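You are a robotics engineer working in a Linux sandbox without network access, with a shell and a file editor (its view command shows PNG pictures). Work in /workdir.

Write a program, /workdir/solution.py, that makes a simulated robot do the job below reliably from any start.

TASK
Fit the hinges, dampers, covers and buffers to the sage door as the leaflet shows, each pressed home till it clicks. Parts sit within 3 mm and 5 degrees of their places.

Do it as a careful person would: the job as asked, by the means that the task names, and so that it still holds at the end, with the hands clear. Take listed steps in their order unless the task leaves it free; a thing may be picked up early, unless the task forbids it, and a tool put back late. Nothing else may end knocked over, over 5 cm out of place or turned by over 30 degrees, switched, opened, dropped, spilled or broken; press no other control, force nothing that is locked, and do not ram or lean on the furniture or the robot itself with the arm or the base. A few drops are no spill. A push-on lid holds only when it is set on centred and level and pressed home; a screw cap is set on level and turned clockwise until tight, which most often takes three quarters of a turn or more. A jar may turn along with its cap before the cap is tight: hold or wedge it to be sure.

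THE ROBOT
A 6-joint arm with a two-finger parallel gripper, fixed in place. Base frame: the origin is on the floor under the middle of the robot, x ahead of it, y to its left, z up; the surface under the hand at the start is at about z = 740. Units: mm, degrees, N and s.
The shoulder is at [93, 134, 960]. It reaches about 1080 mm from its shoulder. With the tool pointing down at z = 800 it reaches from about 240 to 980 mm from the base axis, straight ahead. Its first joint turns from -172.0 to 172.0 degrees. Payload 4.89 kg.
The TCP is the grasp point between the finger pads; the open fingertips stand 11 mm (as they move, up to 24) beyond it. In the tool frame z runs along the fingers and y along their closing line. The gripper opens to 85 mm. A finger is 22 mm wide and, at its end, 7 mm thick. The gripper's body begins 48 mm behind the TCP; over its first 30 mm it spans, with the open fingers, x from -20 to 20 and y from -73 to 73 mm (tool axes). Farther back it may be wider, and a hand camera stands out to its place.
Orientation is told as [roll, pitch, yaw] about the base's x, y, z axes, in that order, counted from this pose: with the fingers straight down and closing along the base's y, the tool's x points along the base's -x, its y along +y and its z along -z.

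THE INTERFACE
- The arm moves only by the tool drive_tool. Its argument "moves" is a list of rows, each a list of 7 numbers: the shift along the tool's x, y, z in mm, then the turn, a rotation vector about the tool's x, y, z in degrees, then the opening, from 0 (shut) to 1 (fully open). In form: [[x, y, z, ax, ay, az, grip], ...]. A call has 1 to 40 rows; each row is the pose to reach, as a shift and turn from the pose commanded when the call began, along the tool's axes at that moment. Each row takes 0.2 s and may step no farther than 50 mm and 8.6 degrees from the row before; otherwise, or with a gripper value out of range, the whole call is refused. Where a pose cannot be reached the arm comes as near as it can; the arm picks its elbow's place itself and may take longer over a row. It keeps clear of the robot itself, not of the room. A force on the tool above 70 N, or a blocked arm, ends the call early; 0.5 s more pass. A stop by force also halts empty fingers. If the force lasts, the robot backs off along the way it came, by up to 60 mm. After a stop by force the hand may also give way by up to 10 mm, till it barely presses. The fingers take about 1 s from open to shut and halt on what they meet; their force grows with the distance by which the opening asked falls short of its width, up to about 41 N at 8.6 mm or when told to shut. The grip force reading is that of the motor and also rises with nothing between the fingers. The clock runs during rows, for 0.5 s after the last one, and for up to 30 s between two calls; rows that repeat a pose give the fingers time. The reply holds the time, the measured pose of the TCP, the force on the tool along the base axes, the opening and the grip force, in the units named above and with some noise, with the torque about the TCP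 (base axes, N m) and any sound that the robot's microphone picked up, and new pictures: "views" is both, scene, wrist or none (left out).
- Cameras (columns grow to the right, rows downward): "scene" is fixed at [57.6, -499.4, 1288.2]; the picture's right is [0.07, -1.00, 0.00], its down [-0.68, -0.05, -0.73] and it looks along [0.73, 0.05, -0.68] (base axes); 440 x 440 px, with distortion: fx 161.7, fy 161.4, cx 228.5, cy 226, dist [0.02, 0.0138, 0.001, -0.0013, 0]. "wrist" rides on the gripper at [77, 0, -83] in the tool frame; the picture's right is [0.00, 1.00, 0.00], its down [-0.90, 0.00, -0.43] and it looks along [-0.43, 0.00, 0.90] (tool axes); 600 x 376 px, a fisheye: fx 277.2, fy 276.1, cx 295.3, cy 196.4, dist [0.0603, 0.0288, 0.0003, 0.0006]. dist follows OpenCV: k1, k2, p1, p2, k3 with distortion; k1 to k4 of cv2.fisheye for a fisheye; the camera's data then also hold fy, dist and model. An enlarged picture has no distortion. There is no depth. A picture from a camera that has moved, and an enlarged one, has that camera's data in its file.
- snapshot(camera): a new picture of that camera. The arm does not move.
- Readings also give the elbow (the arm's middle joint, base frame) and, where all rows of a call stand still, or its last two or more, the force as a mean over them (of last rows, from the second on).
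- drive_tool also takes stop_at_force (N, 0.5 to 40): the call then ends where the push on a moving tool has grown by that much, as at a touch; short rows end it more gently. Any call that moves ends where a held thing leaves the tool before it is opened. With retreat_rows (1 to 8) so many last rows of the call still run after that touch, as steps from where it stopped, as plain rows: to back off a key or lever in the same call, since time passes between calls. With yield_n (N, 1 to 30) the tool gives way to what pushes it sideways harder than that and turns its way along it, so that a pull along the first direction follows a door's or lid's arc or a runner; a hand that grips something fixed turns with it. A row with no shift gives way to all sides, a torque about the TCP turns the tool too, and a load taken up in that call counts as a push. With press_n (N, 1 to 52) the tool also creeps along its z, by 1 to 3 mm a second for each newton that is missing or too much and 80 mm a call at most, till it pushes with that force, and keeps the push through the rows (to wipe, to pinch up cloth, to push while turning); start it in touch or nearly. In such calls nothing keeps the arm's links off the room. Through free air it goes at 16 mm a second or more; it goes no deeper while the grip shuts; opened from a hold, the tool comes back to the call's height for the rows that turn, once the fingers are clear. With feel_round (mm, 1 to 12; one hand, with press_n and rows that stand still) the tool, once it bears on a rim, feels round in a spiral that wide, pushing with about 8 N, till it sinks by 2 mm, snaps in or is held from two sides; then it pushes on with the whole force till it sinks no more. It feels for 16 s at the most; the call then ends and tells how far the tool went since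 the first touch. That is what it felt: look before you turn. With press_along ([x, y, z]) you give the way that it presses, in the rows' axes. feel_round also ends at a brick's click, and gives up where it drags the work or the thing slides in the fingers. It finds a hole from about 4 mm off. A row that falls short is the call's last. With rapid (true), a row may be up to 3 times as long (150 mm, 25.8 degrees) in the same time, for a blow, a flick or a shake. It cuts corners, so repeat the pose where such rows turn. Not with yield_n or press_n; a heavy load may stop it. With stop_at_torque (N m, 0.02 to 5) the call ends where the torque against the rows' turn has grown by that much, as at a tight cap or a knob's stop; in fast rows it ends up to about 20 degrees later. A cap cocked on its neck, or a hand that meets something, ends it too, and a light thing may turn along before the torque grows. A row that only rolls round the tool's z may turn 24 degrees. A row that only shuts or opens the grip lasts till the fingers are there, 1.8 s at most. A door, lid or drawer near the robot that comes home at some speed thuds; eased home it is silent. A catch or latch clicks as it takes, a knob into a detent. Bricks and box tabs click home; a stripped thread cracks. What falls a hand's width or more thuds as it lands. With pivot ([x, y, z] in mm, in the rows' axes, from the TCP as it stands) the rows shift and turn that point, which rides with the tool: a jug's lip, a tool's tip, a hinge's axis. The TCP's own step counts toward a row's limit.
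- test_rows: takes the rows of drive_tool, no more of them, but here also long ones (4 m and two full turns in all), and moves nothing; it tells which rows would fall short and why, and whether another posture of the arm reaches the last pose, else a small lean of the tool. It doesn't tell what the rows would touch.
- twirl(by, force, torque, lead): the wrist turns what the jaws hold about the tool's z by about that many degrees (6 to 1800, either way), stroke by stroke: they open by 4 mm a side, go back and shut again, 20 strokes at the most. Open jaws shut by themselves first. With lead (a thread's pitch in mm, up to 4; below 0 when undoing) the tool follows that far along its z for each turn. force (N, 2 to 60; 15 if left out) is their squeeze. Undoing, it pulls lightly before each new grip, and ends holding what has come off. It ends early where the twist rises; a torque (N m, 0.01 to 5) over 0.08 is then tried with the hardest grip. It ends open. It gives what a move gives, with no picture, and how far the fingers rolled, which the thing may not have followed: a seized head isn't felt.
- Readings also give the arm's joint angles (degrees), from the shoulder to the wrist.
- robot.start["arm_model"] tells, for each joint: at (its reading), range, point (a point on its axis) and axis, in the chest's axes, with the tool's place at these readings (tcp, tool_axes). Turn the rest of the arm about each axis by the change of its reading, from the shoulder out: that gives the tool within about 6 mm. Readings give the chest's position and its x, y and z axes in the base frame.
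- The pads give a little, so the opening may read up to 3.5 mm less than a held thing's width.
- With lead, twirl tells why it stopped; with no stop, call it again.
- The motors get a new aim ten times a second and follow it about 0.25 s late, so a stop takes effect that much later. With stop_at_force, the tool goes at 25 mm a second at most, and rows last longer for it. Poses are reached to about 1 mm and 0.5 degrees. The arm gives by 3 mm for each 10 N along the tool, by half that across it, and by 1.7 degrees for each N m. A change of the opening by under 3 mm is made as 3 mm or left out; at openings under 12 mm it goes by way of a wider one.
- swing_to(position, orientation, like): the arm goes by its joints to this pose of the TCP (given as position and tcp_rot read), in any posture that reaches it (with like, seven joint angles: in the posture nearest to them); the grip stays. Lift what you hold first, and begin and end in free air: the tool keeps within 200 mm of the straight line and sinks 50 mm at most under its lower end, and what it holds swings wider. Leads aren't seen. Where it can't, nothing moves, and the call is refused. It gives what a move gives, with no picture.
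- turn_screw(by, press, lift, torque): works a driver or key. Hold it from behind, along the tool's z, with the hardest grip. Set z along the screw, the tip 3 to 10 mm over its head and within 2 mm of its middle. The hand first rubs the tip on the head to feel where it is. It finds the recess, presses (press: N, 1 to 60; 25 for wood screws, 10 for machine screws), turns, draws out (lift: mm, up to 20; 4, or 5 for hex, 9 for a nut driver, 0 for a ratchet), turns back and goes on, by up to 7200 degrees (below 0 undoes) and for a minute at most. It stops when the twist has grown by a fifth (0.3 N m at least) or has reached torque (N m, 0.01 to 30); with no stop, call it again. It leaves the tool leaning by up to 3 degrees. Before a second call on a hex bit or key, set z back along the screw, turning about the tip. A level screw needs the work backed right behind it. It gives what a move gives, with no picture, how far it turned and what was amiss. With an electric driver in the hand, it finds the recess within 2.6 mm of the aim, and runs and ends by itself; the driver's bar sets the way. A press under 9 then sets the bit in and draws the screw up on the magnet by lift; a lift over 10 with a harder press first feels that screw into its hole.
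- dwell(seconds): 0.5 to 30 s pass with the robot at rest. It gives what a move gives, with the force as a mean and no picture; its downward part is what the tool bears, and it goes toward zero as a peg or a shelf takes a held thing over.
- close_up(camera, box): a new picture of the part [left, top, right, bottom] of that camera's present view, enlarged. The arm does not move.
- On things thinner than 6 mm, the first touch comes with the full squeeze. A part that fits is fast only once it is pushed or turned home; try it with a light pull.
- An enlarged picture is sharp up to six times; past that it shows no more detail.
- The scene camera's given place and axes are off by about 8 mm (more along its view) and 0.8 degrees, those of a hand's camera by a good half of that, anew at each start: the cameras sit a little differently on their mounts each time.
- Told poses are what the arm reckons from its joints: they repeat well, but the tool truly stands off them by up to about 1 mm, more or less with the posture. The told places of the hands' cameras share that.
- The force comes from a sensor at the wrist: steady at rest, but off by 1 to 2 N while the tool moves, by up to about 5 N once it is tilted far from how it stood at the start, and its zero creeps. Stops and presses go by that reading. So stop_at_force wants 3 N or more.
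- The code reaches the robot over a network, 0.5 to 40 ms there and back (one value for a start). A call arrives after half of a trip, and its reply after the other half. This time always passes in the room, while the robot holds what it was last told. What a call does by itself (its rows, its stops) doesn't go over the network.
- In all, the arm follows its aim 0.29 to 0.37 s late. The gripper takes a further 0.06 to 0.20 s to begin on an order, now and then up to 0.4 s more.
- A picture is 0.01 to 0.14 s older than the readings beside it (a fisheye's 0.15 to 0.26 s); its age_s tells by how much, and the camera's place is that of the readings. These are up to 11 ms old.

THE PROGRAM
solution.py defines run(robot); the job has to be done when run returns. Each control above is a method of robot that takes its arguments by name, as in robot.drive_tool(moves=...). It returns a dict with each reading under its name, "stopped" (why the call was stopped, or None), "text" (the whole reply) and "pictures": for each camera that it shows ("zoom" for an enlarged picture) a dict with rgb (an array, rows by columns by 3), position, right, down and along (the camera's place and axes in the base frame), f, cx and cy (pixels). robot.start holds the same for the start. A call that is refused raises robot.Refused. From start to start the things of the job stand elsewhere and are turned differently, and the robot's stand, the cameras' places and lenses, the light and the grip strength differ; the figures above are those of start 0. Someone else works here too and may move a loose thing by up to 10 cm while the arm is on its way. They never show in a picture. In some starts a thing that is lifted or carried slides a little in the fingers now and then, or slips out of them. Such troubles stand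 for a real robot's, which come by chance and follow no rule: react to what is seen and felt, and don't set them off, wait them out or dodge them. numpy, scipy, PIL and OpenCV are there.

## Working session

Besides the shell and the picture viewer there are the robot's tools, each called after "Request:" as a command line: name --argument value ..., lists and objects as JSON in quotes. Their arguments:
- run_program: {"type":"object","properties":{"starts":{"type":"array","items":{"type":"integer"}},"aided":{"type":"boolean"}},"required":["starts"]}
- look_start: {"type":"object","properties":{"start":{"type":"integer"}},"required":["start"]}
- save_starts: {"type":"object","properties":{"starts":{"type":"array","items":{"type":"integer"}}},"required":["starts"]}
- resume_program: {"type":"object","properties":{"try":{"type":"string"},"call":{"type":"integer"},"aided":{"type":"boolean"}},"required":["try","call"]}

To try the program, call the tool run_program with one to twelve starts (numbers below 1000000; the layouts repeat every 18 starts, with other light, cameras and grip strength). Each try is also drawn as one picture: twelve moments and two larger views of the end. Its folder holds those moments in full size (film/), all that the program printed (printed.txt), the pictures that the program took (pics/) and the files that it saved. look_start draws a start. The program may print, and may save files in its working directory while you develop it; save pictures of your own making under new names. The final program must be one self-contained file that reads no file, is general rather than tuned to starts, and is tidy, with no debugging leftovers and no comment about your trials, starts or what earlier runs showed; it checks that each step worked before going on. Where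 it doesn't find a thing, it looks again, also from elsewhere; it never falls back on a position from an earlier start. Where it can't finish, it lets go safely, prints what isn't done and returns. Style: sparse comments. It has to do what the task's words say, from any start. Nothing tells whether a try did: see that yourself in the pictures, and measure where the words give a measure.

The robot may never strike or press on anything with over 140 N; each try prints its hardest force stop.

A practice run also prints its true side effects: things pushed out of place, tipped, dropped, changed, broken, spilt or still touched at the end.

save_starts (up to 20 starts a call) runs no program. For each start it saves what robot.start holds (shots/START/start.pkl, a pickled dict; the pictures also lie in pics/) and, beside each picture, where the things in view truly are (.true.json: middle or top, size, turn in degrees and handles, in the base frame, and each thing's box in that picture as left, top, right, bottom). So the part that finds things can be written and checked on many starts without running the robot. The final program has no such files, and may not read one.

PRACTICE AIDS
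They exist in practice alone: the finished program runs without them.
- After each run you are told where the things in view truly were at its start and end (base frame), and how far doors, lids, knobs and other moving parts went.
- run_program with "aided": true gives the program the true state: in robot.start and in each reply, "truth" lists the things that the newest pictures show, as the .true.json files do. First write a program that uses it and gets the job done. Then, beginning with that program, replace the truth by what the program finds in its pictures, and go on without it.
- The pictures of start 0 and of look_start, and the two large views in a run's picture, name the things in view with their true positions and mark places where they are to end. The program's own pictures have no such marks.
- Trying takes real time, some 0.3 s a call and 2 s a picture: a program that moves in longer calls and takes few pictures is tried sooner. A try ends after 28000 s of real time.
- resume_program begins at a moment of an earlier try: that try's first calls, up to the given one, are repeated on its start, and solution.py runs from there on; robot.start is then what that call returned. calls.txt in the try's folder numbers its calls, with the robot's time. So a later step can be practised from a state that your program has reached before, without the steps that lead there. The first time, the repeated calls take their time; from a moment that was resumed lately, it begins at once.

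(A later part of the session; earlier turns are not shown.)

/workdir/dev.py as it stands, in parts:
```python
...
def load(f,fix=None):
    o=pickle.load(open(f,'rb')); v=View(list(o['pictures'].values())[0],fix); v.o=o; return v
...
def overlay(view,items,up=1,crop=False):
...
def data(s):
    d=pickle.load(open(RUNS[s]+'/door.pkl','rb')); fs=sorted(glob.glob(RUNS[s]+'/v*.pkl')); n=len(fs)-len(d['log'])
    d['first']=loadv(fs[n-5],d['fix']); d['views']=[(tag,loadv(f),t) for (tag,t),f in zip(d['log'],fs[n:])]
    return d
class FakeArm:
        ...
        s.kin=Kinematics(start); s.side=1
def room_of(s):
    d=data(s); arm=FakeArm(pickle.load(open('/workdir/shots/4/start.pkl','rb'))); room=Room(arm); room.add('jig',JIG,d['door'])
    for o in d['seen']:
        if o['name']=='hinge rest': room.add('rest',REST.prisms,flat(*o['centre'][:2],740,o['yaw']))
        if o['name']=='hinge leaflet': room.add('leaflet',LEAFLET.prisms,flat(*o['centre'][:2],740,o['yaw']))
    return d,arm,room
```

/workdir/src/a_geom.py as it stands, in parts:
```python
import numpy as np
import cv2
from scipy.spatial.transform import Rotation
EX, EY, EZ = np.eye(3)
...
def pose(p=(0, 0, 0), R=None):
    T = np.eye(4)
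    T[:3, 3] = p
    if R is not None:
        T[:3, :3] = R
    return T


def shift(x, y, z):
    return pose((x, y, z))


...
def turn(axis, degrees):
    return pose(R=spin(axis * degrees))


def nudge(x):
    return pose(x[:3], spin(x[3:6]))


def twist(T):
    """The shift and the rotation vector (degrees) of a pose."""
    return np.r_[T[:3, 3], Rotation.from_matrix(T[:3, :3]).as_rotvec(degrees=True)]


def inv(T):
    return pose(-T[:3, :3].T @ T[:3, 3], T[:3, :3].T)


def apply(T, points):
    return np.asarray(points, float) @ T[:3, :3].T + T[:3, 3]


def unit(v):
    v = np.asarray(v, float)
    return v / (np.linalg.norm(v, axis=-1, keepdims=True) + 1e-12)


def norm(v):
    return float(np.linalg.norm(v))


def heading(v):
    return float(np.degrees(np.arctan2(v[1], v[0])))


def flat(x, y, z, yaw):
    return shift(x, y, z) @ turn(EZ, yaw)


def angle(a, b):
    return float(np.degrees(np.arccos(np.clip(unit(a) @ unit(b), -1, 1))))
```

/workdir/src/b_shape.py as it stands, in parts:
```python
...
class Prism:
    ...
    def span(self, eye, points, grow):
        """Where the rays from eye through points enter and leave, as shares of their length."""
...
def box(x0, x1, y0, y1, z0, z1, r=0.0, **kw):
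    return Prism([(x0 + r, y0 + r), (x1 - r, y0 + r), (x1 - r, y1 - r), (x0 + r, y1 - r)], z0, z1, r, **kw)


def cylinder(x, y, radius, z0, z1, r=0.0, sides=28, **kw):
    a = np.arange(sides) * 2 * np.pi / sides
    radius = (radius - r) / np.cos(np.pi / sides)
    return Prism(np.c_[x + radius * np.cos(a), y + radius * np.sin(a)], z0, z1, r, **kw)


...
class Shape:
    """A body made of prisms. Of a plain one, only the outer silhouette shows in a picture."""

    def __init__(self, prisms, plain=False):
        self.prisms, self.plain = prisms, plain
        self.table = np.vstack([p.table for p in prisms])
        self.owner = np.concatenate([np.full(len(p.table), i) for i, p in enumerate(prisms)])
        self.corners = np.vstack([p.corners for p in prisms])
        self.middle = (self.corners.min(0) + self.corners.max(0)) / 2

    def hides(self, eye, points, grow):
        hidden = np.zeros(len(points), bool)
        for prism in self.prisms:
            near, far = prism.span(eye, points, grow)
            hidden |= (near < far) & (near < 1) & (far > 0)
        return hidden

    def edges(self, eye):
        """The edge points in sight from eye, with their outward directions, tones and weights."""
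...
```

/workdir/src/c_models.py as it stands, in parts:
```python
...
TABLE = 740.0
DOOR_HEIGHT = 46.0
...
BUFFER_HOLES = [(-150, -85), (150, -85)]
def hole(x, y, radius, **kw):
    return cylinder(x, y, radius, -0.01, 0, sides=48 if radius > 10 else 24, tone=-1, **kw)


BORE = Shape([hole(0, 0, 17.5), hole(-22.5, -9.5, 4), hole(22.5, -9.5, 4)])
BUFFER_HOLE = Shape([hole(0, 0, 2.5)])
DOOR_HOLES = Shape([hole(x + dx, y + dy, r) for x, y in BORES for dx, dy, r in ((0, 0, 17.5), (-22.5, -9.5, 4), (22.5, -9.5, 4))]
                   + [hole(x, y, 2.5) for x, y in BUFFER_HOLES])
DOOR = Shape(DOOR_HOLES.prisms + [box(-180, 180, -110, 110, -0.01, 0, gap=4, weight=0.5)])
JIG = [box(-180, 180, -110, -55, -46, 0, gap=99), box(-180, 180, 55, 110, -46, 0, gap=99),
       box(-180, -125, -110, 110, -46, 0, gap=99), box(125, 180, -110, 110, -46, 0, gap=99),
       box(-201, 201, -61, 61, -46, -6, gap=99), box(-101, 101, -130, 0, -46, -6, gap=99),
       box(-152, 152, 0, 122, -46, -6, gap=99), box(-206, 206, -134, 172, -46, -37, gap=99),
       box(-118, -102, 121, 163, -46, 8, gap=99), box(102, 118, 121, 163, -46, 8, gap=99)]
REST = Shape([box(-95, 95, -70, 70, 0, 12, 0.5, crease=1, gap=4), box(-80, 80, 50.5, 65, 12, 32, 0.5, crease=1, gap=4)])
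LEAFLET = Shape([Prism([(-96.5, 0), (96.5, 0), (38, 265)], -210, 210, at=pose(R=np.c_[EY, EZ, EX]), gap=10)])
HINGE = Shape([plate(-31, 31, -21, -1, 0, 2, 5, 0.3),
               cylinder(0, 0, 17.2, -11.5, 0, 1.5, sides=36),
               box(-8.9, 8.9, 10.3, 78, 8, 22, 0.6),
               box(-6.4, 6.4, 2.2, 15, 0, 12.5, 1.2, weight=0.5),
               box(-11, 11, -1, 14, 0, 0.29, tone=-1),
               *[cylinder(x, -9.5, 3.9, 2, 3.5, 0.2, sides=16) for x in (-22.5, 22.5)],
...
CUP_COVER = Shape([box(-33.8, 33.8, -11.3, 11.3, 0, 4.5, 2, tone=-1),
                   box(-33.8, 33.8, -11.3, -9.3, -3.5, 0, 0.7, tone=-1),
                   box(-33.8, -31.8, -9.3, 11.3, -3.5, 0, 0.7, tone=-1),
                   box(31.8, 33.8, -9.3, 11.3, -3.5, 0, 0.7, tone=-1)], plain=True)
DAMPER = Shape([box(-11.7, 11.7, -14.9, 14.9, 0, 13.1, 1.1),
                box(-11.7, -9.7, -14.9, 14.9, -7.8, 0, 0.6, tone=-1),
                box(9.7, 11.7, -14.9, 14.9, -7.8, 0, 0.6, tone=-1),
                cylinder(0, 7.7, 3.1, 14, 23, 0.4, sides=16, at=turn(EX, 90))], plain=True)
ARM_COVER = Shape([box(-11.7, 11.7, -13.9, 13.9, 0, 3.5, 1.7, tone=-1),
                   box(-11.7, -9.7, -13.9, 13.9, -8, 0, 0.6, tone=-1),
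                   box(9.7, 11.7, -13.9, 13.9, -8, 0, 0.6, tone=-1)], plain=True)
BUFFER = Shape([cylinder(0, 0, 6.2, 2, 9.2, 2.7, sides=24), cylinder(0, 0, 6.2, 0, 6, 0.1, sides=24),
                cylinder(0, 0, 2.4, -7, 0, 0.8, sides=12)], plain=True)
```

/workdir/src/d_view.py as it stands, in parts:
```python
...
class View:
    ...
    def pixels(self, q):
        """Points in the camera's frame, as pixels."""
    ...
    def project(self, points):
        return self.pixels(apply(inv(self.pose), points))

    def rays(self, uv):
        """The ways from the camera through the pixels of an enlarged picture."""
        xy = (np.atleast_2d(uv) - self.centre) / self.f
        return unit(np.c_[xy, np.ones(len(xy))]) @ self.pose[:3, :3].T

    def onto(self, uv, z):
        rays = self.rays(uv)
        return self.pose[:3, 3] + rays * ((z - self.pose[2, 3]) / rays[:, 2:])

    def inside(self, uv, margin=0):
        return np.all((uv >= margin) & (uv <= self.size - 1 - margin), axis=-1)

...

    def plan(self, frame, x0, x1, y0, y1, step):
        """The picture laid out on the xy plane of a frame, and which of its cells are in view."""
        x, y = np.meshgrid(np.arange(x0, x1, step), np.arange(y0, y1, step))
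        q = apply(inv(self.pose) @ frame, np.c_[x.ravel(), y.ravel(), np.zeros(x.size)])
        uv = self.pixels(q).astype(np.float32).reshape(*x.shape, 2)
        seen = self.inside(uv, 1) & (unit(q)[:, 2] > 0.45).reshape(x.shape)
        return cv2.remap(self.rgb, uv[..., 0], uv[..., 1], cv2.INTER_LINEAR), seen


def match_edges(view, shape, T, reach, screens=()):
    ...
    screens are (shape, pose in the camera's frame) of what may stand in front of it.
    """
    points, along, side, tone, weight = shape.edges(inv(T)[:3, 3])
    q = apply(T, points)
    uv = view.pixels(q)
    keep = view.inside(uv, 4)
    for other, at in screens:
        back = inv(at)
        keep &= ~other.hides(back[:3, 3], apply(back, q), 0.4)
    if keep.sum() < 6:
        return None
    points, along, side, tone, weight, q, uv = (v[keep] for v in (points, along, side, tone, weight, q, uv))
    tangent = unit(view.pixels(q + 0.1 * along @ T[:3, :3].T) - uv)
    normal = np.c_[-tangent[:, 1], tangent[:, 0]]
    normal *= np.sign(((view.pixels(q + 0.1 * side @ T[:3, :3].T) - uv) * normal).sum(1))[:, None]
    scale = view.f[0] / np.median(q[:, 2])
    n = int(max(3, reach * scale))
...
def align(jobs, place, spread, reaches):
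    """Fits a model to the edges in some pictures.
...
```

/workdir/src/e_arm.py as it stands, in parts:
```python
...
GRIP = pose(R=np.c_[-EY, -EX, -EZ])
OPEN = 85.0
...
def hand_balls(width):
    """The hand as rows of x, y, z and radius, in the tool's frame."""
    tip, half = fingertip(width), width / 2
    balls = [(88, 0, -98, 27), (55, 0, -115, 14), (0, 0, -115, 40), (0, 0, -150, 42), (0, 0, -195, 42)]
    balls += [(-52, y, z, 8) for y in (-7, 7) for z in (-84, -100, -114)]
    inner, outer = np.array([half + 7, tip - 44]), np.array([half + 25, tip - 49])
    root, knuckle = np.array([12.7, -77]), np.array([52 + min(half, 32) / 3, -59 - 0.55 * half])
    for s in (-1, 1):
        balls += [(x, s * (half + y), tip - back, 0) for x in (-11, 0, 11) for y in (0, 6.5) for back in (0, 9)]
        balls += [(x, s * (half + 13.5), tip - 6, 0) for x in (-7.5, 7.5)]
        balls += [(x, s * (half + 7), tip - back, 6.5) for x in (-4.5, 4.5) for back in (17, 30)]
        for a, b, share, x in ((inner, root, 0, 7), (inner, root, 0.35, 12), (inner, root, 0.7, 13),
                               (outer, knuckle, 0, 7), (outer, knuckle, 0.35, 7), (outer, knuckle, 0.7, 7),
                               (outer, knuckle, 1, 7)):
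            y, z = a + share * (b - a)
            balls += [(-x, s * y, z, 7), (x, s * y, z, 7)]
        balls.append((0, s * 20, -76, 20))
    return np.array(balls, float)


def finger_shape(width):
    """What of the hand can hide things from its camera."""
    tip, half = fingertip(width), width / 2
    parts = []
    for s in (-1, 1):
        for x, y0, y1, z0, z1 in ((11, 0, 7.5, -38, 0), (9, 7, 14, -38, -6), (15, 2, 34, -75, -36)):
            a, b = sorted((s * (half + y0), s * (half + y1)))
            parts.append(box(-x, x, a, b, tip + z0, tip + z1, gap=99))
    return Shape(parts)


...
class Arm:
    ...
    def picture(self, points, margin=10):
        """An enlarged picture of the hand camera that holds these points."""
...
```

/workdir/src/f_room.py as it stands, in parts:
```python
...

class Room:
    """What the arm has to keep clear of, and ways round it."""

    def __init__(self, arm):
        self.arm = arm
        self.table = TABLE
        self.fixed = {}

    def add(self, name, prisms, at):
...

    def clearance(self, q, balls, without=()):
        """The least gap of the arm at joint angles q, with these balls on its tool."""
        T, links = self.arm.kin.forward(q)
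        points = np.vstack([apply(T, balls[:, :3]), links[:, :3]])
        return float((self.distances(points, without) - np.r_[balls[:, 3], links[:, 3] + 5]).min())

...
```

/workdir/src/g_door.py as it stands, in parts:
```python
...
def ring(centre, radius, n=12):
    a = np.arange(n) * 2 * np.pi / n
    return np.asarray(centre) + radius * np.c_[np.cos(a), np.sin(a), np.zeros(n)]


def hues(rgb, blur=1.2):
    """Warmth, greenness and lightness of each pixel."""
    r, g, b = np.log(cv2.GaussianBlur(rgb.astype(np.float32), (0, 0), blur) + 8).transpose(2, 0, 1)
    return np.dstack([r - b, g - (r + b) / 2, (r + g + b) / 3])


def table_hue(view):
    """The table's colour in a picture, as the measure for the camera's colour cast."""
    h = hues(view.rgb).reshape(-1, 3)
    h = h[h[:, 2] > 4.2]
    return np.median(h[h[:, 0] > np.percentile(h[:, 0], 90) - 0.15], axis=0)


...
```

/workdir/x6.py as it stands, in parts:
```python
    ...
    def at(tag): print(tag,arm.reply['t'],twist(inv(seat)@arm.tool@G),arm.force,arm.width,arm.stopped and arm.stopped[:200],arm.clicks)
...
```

```bash
cd /workdir; export OMP_NUM_THREADS=1; python3 - <<'E'
import re
def sub(f,a,b,n=1):
    s=open(f).read(); assert a in s,(f,a); open(f,'w').write(s.replace(a,b,n))
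# shapes
sub('src/b_shape.py','''    """A body made of prisms. Of a plain one, only the outer silhouette shows in a picture."""

    def __init__(self, prisms, plain=False):
        self.prisms, self.plain = prisms, plain
''','''    """A body made of prisms. Of a plain one, only the outer silhouette shows in a picture.

    It is taken to hide what lies behind it and within halo of its outline.
    """

    def __init__(self, prisms, plain=False, halo=0.4):
        self.prisms, self.plain, self.halo = prisms, plain, halo
''')
sub('src/b_shape.py','''    def hides(self, eye, points, grow):
        hidden = np.zeros(len(points), bool)
        for prism in self.prisms:
            near, far = prism.span(eye, points, grow)''','''    def hides(self, eye, points):
        hidden = np.zeros(len(points), bool)
        for prism in self.prisms:
            near, far = prism.span(eye, points, self.halo)''')
sub('src/d_view.py','other.hides(back[:3, 3], apply(back, q), 0.4)','other.hides(back[:3, 3], apply(back, q))')
sub('src/c_models.py','''JIG = [box(-180, 180, -110, -55, -46, 0, gap=99), box(-180, 180, 55, 110, -46, 0, gap=99),
       box(-180, -125, -110, 110, -46, 0, gap=99), box(125, 180, -110, 110, -46, 0, gap=99),
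       box(-201, 201, -61, 61, -46, -6, gap=99), box(-101, 101, -130, 0, -46, -6, gap=99),
       box(-152, 152, 0, 122, -46, -6, gap=99), box(-206, 206, -134, 172, -46, -37, gap=99),
       box(-118, -102, 121, 163, -46, 8, gap=99), box(102, 118, 121, 163, -46, 8, gap=99)]
REST = Shape([box(-95, 95, -70, 70, 0, 12, 0.5, crease=1, gap=4), box(-80, 80, 50.5, 65, 12, 32, 0.5, crease=1, gap=4)])''',
'''SLAB = Shape([box(-180, 180, -110, 110, -19, 0, gap=99)])
JIG = Shape([box(*sides, -DOOR_HEIGHT, top, gap=99) for *sides, top in (
    (-180, 180, -110, -55, 0), (-180, 180, 55, 110, 0), (-180, -125, -110, 110, 0), (125, 180, -110, 110, 0),
    (-201, 201, -61, 61, -6), (-101, 101, -130, 0, -6), (-152, 152, 0, 122, -6), (-206, 206, -134, 172, -37),
    (-118, -102, 121, 163, 8), (102, 118, 121, 163, 8))], halo=-0.8)
SCREWS = Shape([cylinder(x, y, 6, -37, -36, sides=10) for x in (-194, 194) for y in (-122, 160)])
REST = Shape([box(-95, 95, -70, 70, 0, 12, 0.5, crease=1, gap=4), box(-80, 80, 50.5, 65, 12, 32, 0.5, crease=1, gap=4)],
             halo=-0.8)''')
sub('src/c_models.py','BUFFER_HOLE = Shape([hole(0, 0, 2.5)])','BUFFER_HOLE = Shape([hole(0, 0, 2.5, at=shift(0, 0, -0.7))])')
sub('src/c_models.py','''                   + [hole(x, y, 2.5) for x, y in BUFFER_HOLES])''','''                   + [hole(x, y, 2.5, at=shift(0, 0, -0.7)) for x, y in BUFFER_HOLES])''')
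sub('src/d_view.py','''    def plan(self, frame''','''    def silhouette(self, shape, T, rim=0):
        """The pixels that a shape at T in the camera's frame covers, and rim more round them."""
        mask = np.zeros(self.size[::-1], np.uint8)
        for prism in shape.prisms:
            q = apply(T, prism.corners)
            if q[:, 2].max() > 0:
                cv2.fillConvexPoly(mask, cv2.convexHull(np.clip(self.pixels(q), -9e3, 9e3).round().astype(np.int32)), 1)
        return cv2.dilate(mask, np.ones((2 * rim + 1, 2 * rim + 1))) > 0

    def edge_map(self, slack):
        """For eight directions, how clear an edge lies across each, within slack pixels of each pixel."""
        gx, gy = (cv2.Sobel(self.tones(1.0), -1, *d) * 0.45 for d in ((1, 0), (0, 1)))
        strength = np.array([np.linalg.norm(gx * np.cos(a) + gy * np.sin(a), axis=2) for a in np.arange(8) * np.pi / 8])
        clear = np.clip((strength - 0.05) / 0.15, 0, 1) * (strength > 0.9 * strength.max(0))
        disc = cv2.getStructuringElement(cv2.MORPH_ELLIPSE, (2 * slack + 1, 2 * slack + 1))
        return np.array([cv2.GaussianBlur(cv2.dilate(c.astype(np.float32), disc), (0, 0), slack) for c in clear])

    def plan(self, frame''')
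open('src/d_view.py','a').write('''def search(view, edge_map, shape, guesses, reach, step):
    """Slides each guessed pose about on the level to where most edges fit. Returns the poses, best first."""
    grid = np.arange(-reach, reach + step / 2, step)
    slides = np.array([(x, y, 0) for x in grid for y in grid if np.hypot(x, y) <= reach + step / 2])
    found = []
    for T in guesses:
        points, along, _, _, weight = shape.edges(apply(inv(T), view.pose[:3, 3]))
        some = slice(None, None, max(1, len(points) // 70))
        points, along, weight = apply(T, points[some]), along[some] @ T[:3, :3].T, weight[some]
        du, dv = (view.project(points + 0.1 * along) - view.project(points)).T
        across = np.round(np.arctan2(du, -dv) / (np.pi / 8)).astype(int) % 8
        uv = view.project((points + slides[:, None]).reshape(-1, 3)).reshape(len(slides), -1, 2)
        u, v = np.clip(uv, 0, view.size - 1).round().astype(int).transpose(2, 0, 1)
        score = (edge_map[across, v, u] * view.inside(uv)) @ weight / weight.sum()
        found.append((score.max(), shift(*slides[score.argmax()]) @ T))
    return [T for _, T in sorted(found, key=lambda f: -f[0])]


''')
# hand
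sub('src/e_arm.py','''        balls += [(x, s * (half + y), tip - back, 0) for x in (-11, 0, 11) for y in (0, 6.5) for back in (0, 9)]
''','''        balls += [(x, s * (half + y), tip, 0) for x in np.linspace(-11, 11, 5) for y in (0, 6.5)]
        balls += [(x, s * (half + y), tip - back, 0) for x in (-11, 11) for y in (0, 6.5) for back in (5, 10)]
''')
sub('src/e_arm.py','''    parts = []
    for s in (-1, 1):''','''    parts = [box(-38, 38, -42, 42, -85, -62, gap=99)]
    for s in (-1, 1):
        parts.append(box(-20, 20, *sorted((0, s * (half + 34))), -85, tip - 56 - (OPEN - width) / 12, gap=99))''')
s=open('src/f_room.py').read()
a=s.index('class Room:'); b=s.index('    def clearance(')
s=s[:a]+'''class Thing:
    """A shape at its place in the room. A part of the job also has a kind."""

    def __init__(self, shape, at, kind=None):
        self.shape, self.kind = shape, kind
        self.fitted = False
        self.seen = None
        self.move(at)

    def move(self, at):
        prisms = self.shape.prisms
        self.pose = at
        self.middle, self.corners = apply(at, self.shape.middle), apply(at, self.shape.corners)
        self.bounds = self.corners.min(0) - 90, self.corners.max(0) + 90
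        self.normals = np.vstack([p.normals for p in prisms]) @ at[:3, :3].T
        # its sides count as a little wider, since its place isn't known exactly
        self.offsets = (np.concatenate([p.offsets for p in prisms]) + self.normals @ at[:3, 3]
                        + 1.2 * np.hypot(*self.normals[:, :2].T))
        self.starts = np.cumsum([0] + [len(p.offsets) for p in prisms[:-1]])

    def distances(self, points):
        gap = np.full(len(points), np.inf)
        near = np.all((points > self.bounds[0]) & (points < self.bounds[1]), axis=1)
        if near.any():
            gap[near] = np.maximum.reduceat(points[near] @ self.normals.T - self.offsets, self.starts, axis=1).min(1)
        return gap


class Room:
    """What the arm has to keep clear of, and ways round it."""

    def __init__(self, arm):
        self.arm = arm
        self.table = TABLE
        self.things = []

    def add(self, shape, at, kind=None):
        self.things.append(Thing(shape, at, kind))
        return self.things[-1]

    def distances(self, points, without=()):
        return np.min([points[:, 2] - self.table] + [t.distances(points) for t in self.things if t not in without], axis=0)

    def ground(self, point):
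        """The height of the table, the jig, the door or the hinge rest at a point."""
        tops = [apply(t.pose, p.corners)[:, 2].max() for t in self.things if t.shape in (JIG, REST) for p in t.shape.prisms]
        probes = np.array([(*point[:2], z - 0.5) for z in tops + [self.table]])
        return probes[self.distances(probes, [t for t in self.things if t.kind]) < 0, 2].max() + 0.5

'''+s[b:]
open('src/f_room.py','w').write(s)
E
cat > src/h_kinds.py <<'E'
# ---------------------------------------------------------------- the kinds of parts

class Jaw:
    """Two opposite faces to hold a part by.

    size is a face's half extent across and along the fingers, depth how far past its middle the tips go.
    """

    def __init__(self, middle, width, size, depth, axes=np.eye(4)):
        self.frame = shift(*middle) @ axes @ GRIP
        self.width, self.depth = width, depth
        self.face = apply(self.frame, [(x, 0, z) for x in np.linspace(-size[0], size[0], 11)
                                       for z in np.linspace(-size[1], size[1], 11)])


class Kind:
    """A kind of part.

    downs are the ways it may lie, as the direction in its own frame that points down, the usual one first.
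    turns leave it as it is; twins leave it looking much the same. It is fitted with its first jaw, at one
    of the pitches, and pressed home at spot.
    """

    def __init__(self, name, shape, light, downs, jaws, spot, turns=(0,), twins=(), pitches=(0, 10, -10, 20, -20)):
        self.name, self.shape, self.light, self.jaws, self.spot, self.pitches = name, shape, light, jaws, spot, pitches
        self.turns = [turn(EZ, a) for a in turns]
        self.twins = [turn(EZ, a) for a in twins]
        self.rests = [resting(shape, down) for down in downs]


def resting(shape, down):
    """The pose of a shape that lies over the origin of a level plane."""
    T = turn(unit(np.cross(down, -EZ) + 1e-6 * EX), angle(down, -EZ))
    x, y, _ = apply(T, shape.middle)
    return shift(-x, -y, -apply(T, shape.corners)[:, 2].min()) @ T


CROSS = turn(EZ, 90)
HINGES = Kind("hinge", HINGE, (-0.9, 0.9),
              [(0, 0.3, -0.954), -EZ, (0, -0.35, -0.94), (0.3, 0.2, -0.93), (-0.3, 0.2, -0.93),
               EZ, (0.68, 0, 0.73), (-0.68, 0, 0.73), (0.97, 0.26, 0), (-0.97, 0.26, 0), (0, -0.56, 0.83)],
              [Jaw((0, y, 15), 17.8, (11, 7), 6) for y in (28, 46, 64)], (0, -12, 2))
CUP_COVERS = Kind("cup cover", CUP_COVER, (-2.5, -0.3), [-EZ, EZ, -EY, EY],
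                  [Jaw((0, 0, 0.5), 67.6, (11, 4), 2.8), Jaw((0, 0, 0.5), 22.6, (11, 4), 2.8, CROSS)],
                  (0, -1, 4.5), twins=(180,))
DAMPERS = Kind("damper", DAMPER, (-1.1, 0.3), [-EZ, EZ, EX, -EX, EY],
               [Jaw((0, 0, 2.6), 23.4, (12, 10), 6.6), Jaw((0, 0, 2.6), 20.9, (12, 11), 9, turn(EY, 90))],
               (0, 0, 13.1), twins=(180,))
ARM_COVERS = Kind("arm cover", ARM_COVER, (-2.5, -0.3), [-EZ, EZ, EY, EX],
                  [Jaw((0, 0, -2.2), 23.4, (12, 5.7), 3.8), Jaw((0, 0, -2.2), 27.8, (11, 5.7), 3.8, CROSS)],
                  (0, 0.5, 3.5), turns=(0, 180), twins=(90,))
BUFFERS = Kind("buffer", BUFFER, (-0.8, 0.9), [EX, EZ], [Jaw((0, 0, 3.3), 12.4, (0, 3.2), 4)],
               (0, 0, 9.2), turns=range(0, 360, 10), pitches=(0, 80, -80))
KINDS = [HINGES, CUP_COVERS, DAMPERS, ARM_COVERS, BUFFERS]


E
cat > src/i_sight.py <<'E'
# ---------------------------------------------------------------- finding things

class Sight:
    """Finds the things on the table, and keeps the room's list of them true."""

    def __init__(self, arm, room, door, hue):
        self.arm, self.room, self.door, self.hue = arm, room, door, hue

    def screens(self, view, spot, without=()):
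        near = [t for t in self.room.things if t not in without and t.distances(spot[None])[0] < 60]
        return [view.hand] + [(t.shape, inv(view.pose) @ t.pose) for t in near]

    def fit(self, views, shape, guess, spread, reaches, without=()):
        """The pose near guess in which a shape fits the pictures, and the share of its edges that do.

        spread is how far it may be off: on the level, in height, in tilt and in heading.
        """
        middle = apply(guess, shape.middle)

        def moved(x):
            return shift(*middle) @ nudge(x) @ shift(*-middle) @ guess

        jobs = [(view, shape, self.screens(view, middle, without)) for view in views]
        x, share = align(jobs, lambda x: [inv(view.pose) @ moved(x) for view in views], np.array(spread)[[0, 0, 1, 2, 2, 3]], reaches)
        return moved(x), share

    def grey(self, view, without=()):
        """The pixels that are neither table, wood nor door, nor belong to a known thing."""
        tones = hues(view.rgb, 1.0) - self.hue
        warm, green, light = tones.transpose(2, 0, 1)
        small = np.clip(cv2.resize(warm, (100, 100), interpolation=cv2.INTER_AREA) * 200 + 128, 0, 255)
        around = (cv2.resize(cv2.medianBlur(small.astype(np.uint8), 13), warm.shape[::-1]) - 128.0) / 200
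        back = inv(view.pose)
        on_door = view.silhouette(SLAB, back @ self.door, 3)
        mask = (warm < -0.12) & np.where(on_door, (green < 0.04) | (light < -0.9), (warm < around - 0.08) | (warm < -0.2))
        mask &= ~view.silhouette(*view.hand, 6) & ~view.silhouette(SCREWS, back @ self.door, 2)
        for thing in self.room.things:
            if thing not in without and thing.shape not in (JIG, REST):
                mask &= ~view.silhouette(thing.shape, back @ thing.pose, 5)
        return cv2.morphologyEx(mask.astype(np.uint8), cv2.MORPH_OPEN, np.ones((3, 3))), tones

    def spots(self, view):
        """The grey patches of a part's size, largest first: middle, radius, lightness and the levels they may lie on."""
        mask, tones = self.grey(view)
        eye = view.pose[:3, 3]
        join = int(7 * view.f[0] / norm(view.onto(view.centre, self.room.table)[0] - eye)) | 1
        count, labels = cv2.connectedComponents(cv2.morphologyEx(mask, cv2.MORPH_CLOSE, np.ones((join, join))))
        bench = tones[..., 0] > -0.12
        bench |= view.silhouette(SLAB, inv(view.pose) @ self.door)
        found = []
        for label in range(1, count):
            patch = labels == label
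            uv = np.argwhere(patch & (mask > 0))[:, ::-1]
            if len(uv) < 20 or view.rays(uv.mean(0))[0, 2] > -0.4:
                continue
            middle = (uv.min(0) + uv.max(0)) / 2
            levels = [z for z in self.room.table + np.array([40, 46, 12, 9, 0])
                      if any(abs(self.room.ground(p) - z) < 1 for p in ring(view.onto(middle, z + 6)[0], 5, 4))]
            if not levels:
                continue
            point = view.onto(middle, levels[0] + 8)[0]
            pixel = norm(point - eye) / view.f[0] * (view.rays(middle)[0] @ view.pose[:3, 2]) ** 1.5
            radius = np.linalg.norm(uv - middle, axis=1).max() * pixel
            rim = (cv2.dilate(patch.astype(np.uint8), np.ones((11, 11))) > 0) & ~patch
            if 40 < len(uv) * pixel ** 2 < 7000 and radius < 120 and bench[rim].mean() > 0.55:
                found.append(dict(uv=middle, point=point, radius=radius, area=len(uv) * pixel ** 2,
                                  light=np.median(tones[..., 2][patch & (mask > 0)]), levels=levels))
        return sorted(found, key=lambda spot: -spot["area"])
E
cat > /tmp/a.py <<'E'
exec(open('/workdir/dev.py').read())
NAMES={'press-in hinge','cup cover','hinge damper','arm cover','door buffer'}
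ims=[]
stats={}
for s in range(18):
    d,arm,room=room_of(s); S=Sight(arm,room,d['door'],table_hue(d['first']))
    parts=[o for o in d['seen'] if o['name'] in NAMES]; hit=[0]*len(parts); false=[]
    t0=time.time()
    for v in [d['first']]+[v for t,v,_ in d['views'][:6]]:
        im=v.rgb[...,::-1].copy()
        for sp in S.spots(v):
            ds=[norm((np.array(o['centre'])-sp['point'])[:2]) for o in parts]; k=np.argmin(ds)
            ok=ds[k]<(45 if 'hinge'==parts[k]['name'][-5:] else 20)
            if ok: hit[k]+=1; stats.setdefault(parts[k]['name'],[]).append([sp['area'],sp['radius'],sp['light'],ds[k]])
            else: false.append((apply(inv(d['door']),sp['point']).round(),round(sp['area'])))
            cv2.circle(im,tuple(sp['uv'].astype(int)),20,(0,255,0) if ok else (0,0,255),2)
            if not ok: ims.append(cv2.getRectSubPix(im,(120,120),tuple(map(float,sp['uv']))))
    print(s,hit,len(false),[(list(p[:2]),a) for p,a in false][:6] and ' '.join(f'({p[0]:.0f},{p[1]:.0f}):{a}' for p,a in false),round(time.time()-t0,1))
for k,v in stats.items(): print(k,np.percentile(v,[0,10,50,90,100],axis=0).T.round(1).tolist())
grid(ims[:150],15,'view/a.png')
E
python3 - <<'E'
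s=open('/workdir/dev.py').read()
s=s[:s.index('def room_of')]+'''def room_of(s,known=True):
    d=data(s); arm=FakeArm(pickle.load(open('/workdir/shots/4/start.pkl','rb'))); room=Room(arm); room.add(JIG,d['door']); room.table=d['door'][2,3]-46
    for o in d['seen'] if known else []:
        if o['name']=='hinge rest': room.add(REST,flat(*o['centre'][:2],room.table,o['yaw']))
        if o['name']=='hinge leaflet': room.add(LEAFLET,flat(*o['centre'][:2],room.table,o['yaw']))
    return d,arm,room
TRUE={'press-in hinge':HINGES,'cup cover':CUP_COVERS,'hinge damper':DAMPERS,'arm cover':ARM_COVERS,'door buffer':BUFFERS}
'''
open('/workdir/dev.py','w').write(s)
E
python3 /tmp/a.py
```

```text
0 [2, 3, 4, 4, 2, 4, 2, 3, 1, 4] 4 (465,-392):6771 (541,351):525 (397,58):367 (-464,-394):6130 0.6
1 [3, 3, 4, 3, 3, 5, 4, 3, 2, 4] 5 (456,-394):6754 (553,358):1136 (442,135):44 (-457,-392):6561 (-200,144):42 0.7
2 [2, 5, 2, 4, 3, 5, 3, 3, 3, 2] 5 (132,-135):76 (487,-393):3827 (545,355):880 (-435,10):40 (-919,116):109 0.6
3 [3, 5, 3, 4, 1, 2, 2, 5, 3, 3] 6 (499,-393):3887 (545,347):231 (371,122):97 (933,-35):62 (-935,116):1093 (-491,200):137 0.6
4 [4, 3, 4, 2, 2, 3, 2, 2, 5, 3] 2 (486,-395):4109 (-927,107):1369 0.5
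5 [3, 3, 1, 3, 5, 5, 4, 2, 3, 2] 2 (108,-253):44 (488,-393):4394 0.6
6 [5, 2, 4, 5, 2, 4, 1, 4, 3, 3] 2 (472,-392):4844 (536,347):95 0.6
7 [4, 7, 2, 1, 4, 3, 5, 4, 2, 3] 1 (476,-393):4341 0.6
8 [4, 2, 3, 3, 2, 5, 2, 2, 2, 3] 1 (467,-394):6779 0.6
9 [3, 4, 1, 4, 2, 3, 4, 2, 3, 4] 5 (141,-241):323 (483,-393):4269 (541,349):324 (153,-243):251 (-917,115):58 0.6
10 [2, 2, 5, 3, 3, 4, 2, 4, 5, 2] 4 (919,161):130 (202,-23):173 (-472,-393):4528 (-406,-104):69 0.7
11 [5, 4, 3, 2, 4, 4, 2, 3, 2, 2] 4 (469,-392):6420 (545,356):1005 (-287,217):67 (-456,-393):5710 0.6
12 [3, 4, 3, 4, 5, 5, 3, 1, 4, 2, 0] 2 (480,-394):4211 (-456,-391):6161 0.4
13 [3, 4, 2, 3, 3, 2, 1, 3, 5, 4] 3 (490,-392):3771 (-927,107):1346 (-1005,167):125 0.6
14 [3, 5, 4, 3, 1, 4, 3, 2, 1, 3] 2 (478,-392):4911 (-316,174):145 0.5
15 [5, 3, 4, 3, 4, 3, 4, 2, 3, 2] 3 (462,-392):5859 (552,353):1169 (-458,-393):5636 0.5
16 [3, 5, 3, 3, 4, 3, 5, 5, 2, 2] 6 (137,-135):95 (488,-393):4807 (934,-33):732 (250,208):365 (255,206):416 (-925,110):712 0.4
17 [4, 2, 3, 1, 4, 4, 5, 4, 2, 3] 4 (394,96):233 (486,-135):483 (456,-392):6319 (-454,-393):6115 0.6
press-in hinge [[60.0, 382.4, 1946.1, 2804.0, 2995.5], [5.4, 21.4, 53.2, 61.0, 65.0], [-0.6, -0.4, -0.2, 0.1, 0.6], [1.1, 4.0, 13.7, 33.7, 41.6]]
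cup cover [[466.8, 785.3, 1121.5, 1367.2, 1442.7], [20.8, 25.9, 32.4, 36.0, 40.3], [-1.1, -1.0, -0.9, -0.7, -0.4], [0.4, 1.8, 4.1, 10.3, 17.3]]
hinge damper [[107.5, 498.3, 811.7, 888.5, 941.8], [8.5, 18.0, 19.8, 21.5, 23.5], [-0.8, -0.4, -0.3, -0.1, -0.0], [0.2, 1.9, 5.0, 10.3, 15.6]]
arm cover [[50.8, 388.0, 530.5, 606.4, 665.5], [5.0, 13.3, 16.0, 18.0, 20.0], [-1.2, -1.0, -0.9, -0.7, -0.4], [0.1, 0.6, 1.4, 3.2, 12.8]]
door buffer [[47.8, 120.8, 140.9, 153.1, 238.9], [4.8, 7.1, 8.6, 9.8, 10.2], [-0.1, -0.0, 0.1, 0.2, 0.3], [0.1, 0.7, 1.5, 3.0, 7.0]]
```

View /workdir/view/a.png

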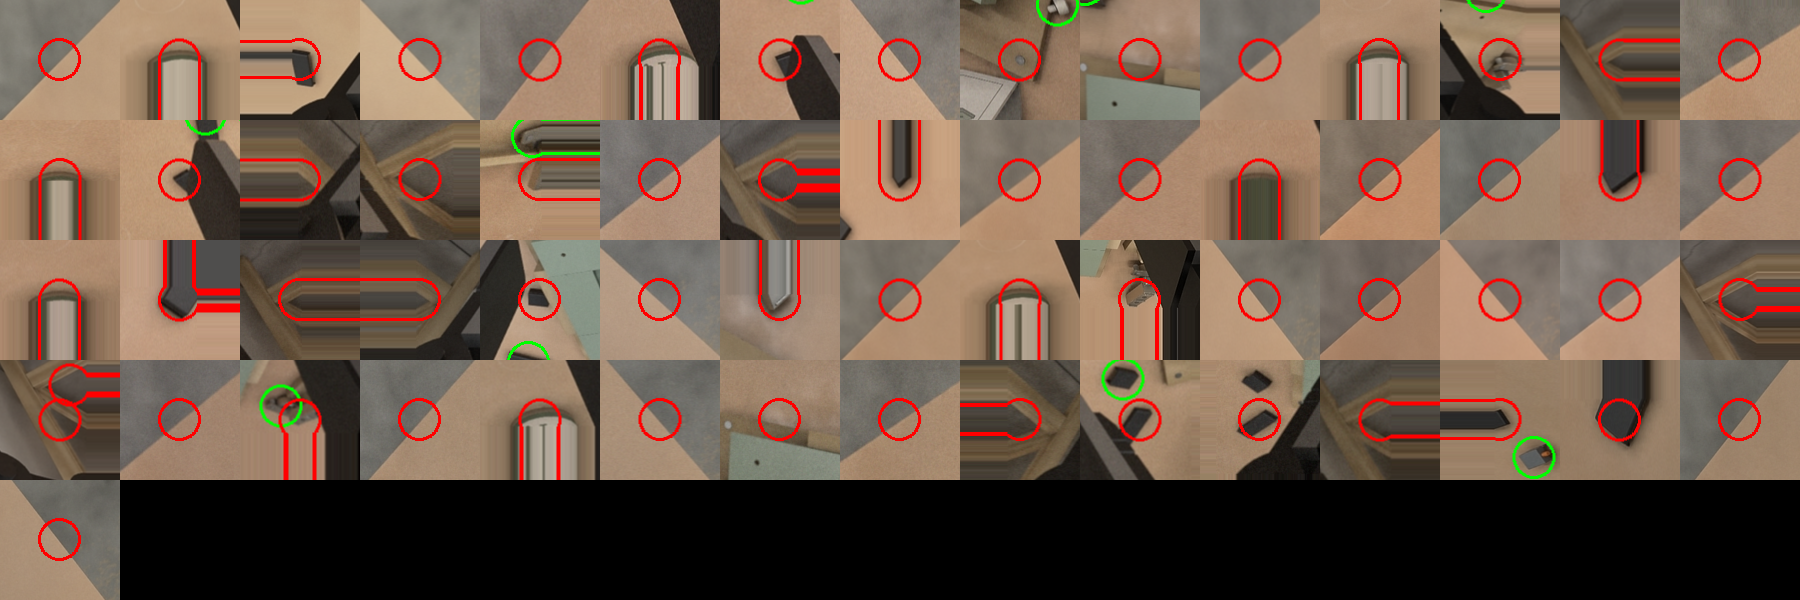

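```bash
cd /workdir; export OMP_NUM_THREADS=1; python3 - <<'E'
s=open('src/i_sight.py').read()
a=s.index('    def grey(')
s=s[:a]+'''    def grey(self, view, without=()):
        """The pixels that are neither table, wood nor door, nor belong to a known thing."""
        tones = hues(view.rgb, 1.0) - self.hue
        warm, green, light = tones.transpose(2, 0, 1)
        small = np.clip(cv2.resize(warm, (100, 100), interpolation=cv2.INTER_AREA) * 200 + 128, 0, 255)
        around = (cv2.resize(cv2.medianBlur(small.astype(np.uint8), 13), warm.shape[::-1]) - 128.0) / 200
        back = inv(view.pose)
        on_door = view.silhouette(SLAB, back @ self.door, 3)
        mask = (warm < -0.12) & np.where(on_door, (green < 0.04) | (light < -0.7), (warm < around - 0.08) | (warm < -0.2))
        mask &= ~view.silhouette(*view.hand, 6) & ~view.silhouette(SCREWS, back @ self.door, 2)
        for thing in self.room.things:
            if thing not in without and thing.shape not in (JIG, REST):
                mask &= ~view.silhouette(thing.shape, back @ thing.pose, 5)
        return cv2.morphologyEx(mask.astype(np.uint8), cv2.MORPH_OPEN, np.ones((3, 3))), tones

    def spots(self, view):
        """The unexplained grey patches of a part's size, largest first."""
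        mask, tones = self.grey(view)
        eye = view.pose[:3, 3]
        join = int(7 * view.f[0] / norm(view.onto(view.centre, self.room.table)[0] - eye)) | 1
        count, labels = cv2.connectedComponents(cv2.morphologyEx(mask, cv2.MORPH_CLOSE, np.ones((join, join))))
        bench = (tones[..., 0] > -0.12) | view.silhouette(SLAB, inv(view.pose) @ self.door)
        hand = view.silhouette(*view.hand, 8)
        found = []
        for label in range(1, count):
            patch = (labels == label) & (mask > 0)
            uv = np.argwhere(patch)[:, ::-1]
            if len(uv) < 20 or view.rays(uv.mean(0))[0, 2] > -0.4:
                continue
            middle = (uv.min(0) + uv.max(0)) / 2
            levels = [z for z in self.room.table + np.array([40, 46, 12, 9, 0])
                      if any(abs(self.room.ground(p) - z) < 1 for p in ring(view.onto(middle, z + 6)[0], 5, 4))]
            point = view.onto(middle, max(levels, default=self.room.table) + 8)[0]
            pixel = norm(point - eye) / view.f[0] * (view.rays(middle)[0] @ view.pose[:3, 2]) ** 1.5
            area, radius = len(uv) * pixel ** 2, np.linalg.norm(uv - middle, axis=1).max() * pixel
            rim = (cv2.dilate(patch.astype(np.uint8), np.ones((11, 11))) > 0) & (labels != label)
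            if 40 < area < 6500 and radius < 120 and bench[rim].mean() > 0.55 and norm(point[:2]) < 1200:
                found.append(Spot(patch, middle, point, area, radius, np.median(tones[patch][:, 2]),
                                  levels or [self.room.table], view.inside(uv, 2).all() and not hand[patch].any()))
        return sorted(found, key=lambda spot: -spot.area)

    def settle(self, views, kind, guess, reaches, without=()):
        """Fits a part near guess: lying as it is there, or else leaning on something."""
        T, share = self.fit(views, kind.shape, guess, [4, 0.2, 0.1, 8], reaches, without)
        if kind is HINGES or share < 0.75:
            leaning, better = self.fit(views, kind.shape, guess, [5, 6, 9, 8], reaches, without)
            if kind is HINGES or better > share + 0.2:
                return leaning, better
        return T, share

    def identify(self, view, spot, kinds):
        """The kind and the pose of the part that makes a spot, or None."""
        edge_map = view.edge_map(max(2, round(1.3 * view.f[0] / norm(spot.point - view.pose[:3, 3]))))
        mask = self.grey(view)[0] > 0
        best = (0.55, None)
        for usual in (True, False):
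            for kind in kinds:
                size = norm(np.ptp(kind.shape.corners, axis=0)) / 2
                if not kind.light[0] < spot.light < kind.light[1] or not 0.4 * size < spot.radius < 4 * size:
                    continue
                guesses = [flat(*view.onto(spot.uv, z + apply(rest, kind.shape.middle)[2])[0, :2], z, yaw) @ rest
                           for z in ({*spot.levels, self.room.table + 12} if kind is HINGES else spot.levels)
                           for rest in (kind.rests[:kind.usual] if usual else kind.rests[kind.usual:])
                           for yaw in range(0, 360, 10)]
                reach = max(0.3 * size, spot.radius - 0.5 * size)
                for guess in search(view, edge_map, kind.shape, guesses, reach, max(1.5, reach / 9))[:8 if kind is HINGES else 4]:
                    T, share = self.settle([view], kind, guess, [4, 3, 2, 1.5, 1] if kind is HINGES else [2.5, 1.5, 1])
                    covered = view.silhouette(kind.shape, inv(view.pose) @ T)
                    filled = mask[covered].mean() / (0.55 if kind is HINGES else 0.8) if covered.any() else 0
                    score = share * min(1, filled) * (0.7 + 0.3 * covered[spot.patch].mean())
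                    if score > best[0]:
                        best = (score + 0.05 * usual, (kind, T))
            if best[0] > 0.85:
                break
        self.score = best[0]
        return best[1]

    def fixture(self, views, shape, guesses, reach):
        """The best fit of a large thing that stands on the table, from a search in the first picture."""
        found = search(views[0], views[0].edge_map(4), shape, guesses, reach, 6)[:4]
        return max((self.fit(views, shape, T, [8, 0.2, 0.1, 4], [8, 5, 3, 2]) for T in found), key=lambda f: f[1])

    def wood(self, view):
        """The area and the middle of the largest patch of wood beside the jig."""
        warm, green, _ = (hues(view.rgb, 2.0) - self.hue).transpose(2, 0, 1)
        mask = (warm > -0.06) & (green > 0.025) & ~view.silhouette(JIG, inv(view.pose) @ self.door, 5)
        mask = cv2.morphologyEx((mask & ~view.silhouette(*view.hand, 6)).astype(np.uint8), cv2.MORPH_OPEN, np.ones((9, 9)))
        count, _, stats, middles = cv2.connectedComponentsWithStats(mask)
        patches = [(stats[i, 4], view.onto(middles[i], self.room.table + 12)[0]) for i in range(1, count)]
        return max([p for p in patches if norm(p[1][:2]) < 1200], key=lambda p: p[0], default=(0, None))


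'''
s=s.replace('class Sight:','''Spot = namedtuple("Spot", "patch uv point area radius light levels whole")


class Sight:''')
open('src/i_sight.py','w').write(s)
s=open('src/a_geom.py').read(); open('src/a_geom.py','w').write(s.replace('import numpy as np\nimport cv2','from collections import namedtuple\nfrom itertools import product\n\nimport cv2\nimport numpy as np'))
s=open('src/h_kinds.py').read()
s=s.replace('turns=(0,), twins=(), pitches','usual=1, turns=(0,), twins=(), pitches').replace('        self.turns =','        self.usual = usual\n        self.turns =')
s=s.replace('(0, -12, 2))','(0, -12, 2), usual=5)').replace('(0, 0, 9.2), turns','(0, 0, 9.2), usual=2, turns').replace('the usual one first','the usual ones first')
open('src/h_kinds.py','w').write(s)
E
cat > /tmp/b.py <<'E'
exec(open('/workdir/dev.py').read())
ims=[];lab=[]
for s in range(18):
    d,arm,room=room_of(s,False); S=Sight(arm,room,d['door'],table_hue(d['first'])); door=d['door']
    vs=[v for t,v,_ in d['views'][:5]]; lv=d['views'][5][1]
    t0=time.time()
    ws=[(S.wood(v),v) for v in vs]; (area,p),v=max(ws,key=lambda w:w[0][0])
    T,share=S.fixture([v],REST,[flat(*p[:2],room.table,a) for a in range(0,360,4)],60)
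    o=[o for o in d['seen'] if o['name']=='hinge rest'][0]; e=twist(inv(flat(*o['centre'][:2],room.table,o['yaw']))@T)[[0,1,5]]
    t1=time.time()
    T2,share2=S.fixture([lv],LEAFLET,[door@flat(0,320,-46,a) for a in range(-39,40,3)],170)
    o=[o for o in d['seen'] if o['name']=='hinge leaflet'][0]; e2=twist(inv(flat(*o['centre'][:2],room.table,o['yaw']))@T2)[[0,1,5]]
    print(s,[w[0][0] for w in ws],'rest',e,round(share,2),'leaflet',e2,round(share2,2),round(t1-t0,1),round(time.time()-t1,1))
    ims.append(overlay(lv,[(LEAFLET,inv(lv.pose)@T2,[lv.hand])]))
grid(ims,6,'view/a.png',size=320)
E
python3 /tmp/b.py
```

```text
0 [0, np.int32(1213), np.int32(6762), np.int32(22106), np.int32(42094)] rest [-1.33  0.91 -0.2 ] 0.62 leaflet [-0.85  4.01 -0.53] 0.63 1.1 1.1
1 [0, np.int32(1957), np.int32(4808), np.int32(19135), np.int32(40774)] rest [-0.7  -1.35 -0.31] 0.73 leaflet [ 1.39  3.21 -0.16] 0.66 0.9 1.0
2 [np.int32(499), np.int32(1666), np.int32(3048), np.int32(23554), np.int32(54669)] rest [ 0.33  0.47 -0.16] 0.71 leaflet [6.2  6.12 2.49] 0.47 0.8 1.0
3 [0, np.int32(789), np.int32(3876), np.int32(16726), np.int32(32636)] rest [-0.34 -0.76 -0.26] 0.71 leaflet [ 0.88  2.85 -0.19] 0.66 0.8 1.0
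4 [np.int32(153), np.int32(317), np.int32(429), np.int32(17923), np.int32(43556)] rest [-0.05 -0.68 -0.05] 0.66 leaflet [0.7  1.75 0.51] 0.79 0.9 1.0
5 [np.int32(176), np.int32(1178), np.int32(734), np.int32(19905), np.int32(49055)] rest [-0.27 -0.22 -0.03] 0.69 leaflet [ 1.01  2.49 -0.12] 0.66 0.9 1.0
6 [np.int32(587), np.int32(1369), np.int32(1082), np.int32(20254), np.int32(41689)] rest [-0.13 -0.39 -0.24] 0.7 leaflet [ 0.98  3.14 -0.25] 0.69 0.8 1.0
7 [np.int32(698), np.int32(840), 0, np.int32(12640), np.int32(30749)] rest [-0.06 -0.17 -0.1 ] 0.72 leaflet [ 0.38  2.14 -0.02] 0.64 0.8 0.7
8 [np.int32(1237), np.int32(1220), np.int32(3842), np.int32(19610), np.int32(47956)] rest [-0.81  0.21 -0.18] 0.72 leaflet [0.78 2.66 0.49] 0.93 0.6 1.0
9 [np.int32(460), np.int32(1145), np.int32(733), np.int32(8625), np.int32(28211)] rest [ 0.48  0.33 -0.37] 0.72 leaflet [ 0.73  3.38 -0.45] 0.7 0.6 0.8
10 [0, np.int32(2192), np.int32(6145), np.int32(21581), np.int32(46798)] rest [0.36 1.4  0.02] 0.75 leaflet [ 0.83  2.59 -0.49] 0.6 0.6 0.7
11 [np.int32(929), np.int32(1449), np.int32(1479), np.int32(19176), np.int32(47356)] rest [ 0.16  0.3  -0.53] 0.69 leaflet [ 1.86  5.11 -0.26] 0.6 0.6 0.8
12 [np.int32(1119), np.int32(1413), np.int32(2095), np.int32(15785), np.int32(39413)] rest [-1.09  0.71  0.26] 0.76 leaflet [-1.41  3.36 -0.21] 0.66 0.6 0.7
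13 [np.int32(280), np.int32(1404), np.int32(764), np.int32(24696), np.int32(53513)] rest [-0.24  0.15 -0.22] 0.68 leaflet [ 1.03  3.58 -0.53] 0.69 0.6 0.7
14 [np.int32(373), np.int32(947), np.int32(420), np.int32(15154), np.int32(34704)] rest [-0.69 -1.01 -0.36] 0.54 leaflet [ 1.32  3.76 -0.11] 0.69 0.6 0.7
15 [0, np.int32(938), np.int32(3411), np.int32(18891), np.int32(44632)] rest [-0.97  0.58  0.25] 0.67 leaflet [ 0.41  3.72 -0.42] 0.56 0.6 0.7
16 [0, np.int32(2676), np.int32(2329), np.int32(23777), np.int32(53714)] rest [-0.44  0.47 -0.58] 0.65 leaflet [0.36 2.85 0.04] 0.71 0.6 0.7
17 [0, np.int32(1028), np.int32(3882), np.int32(19813), np.int32(46301)] rest [ 0.76 -0.98 -0.35] 0.74 leaflet [2.53 3.27 0.35] 0.6 0.6 0.7
```

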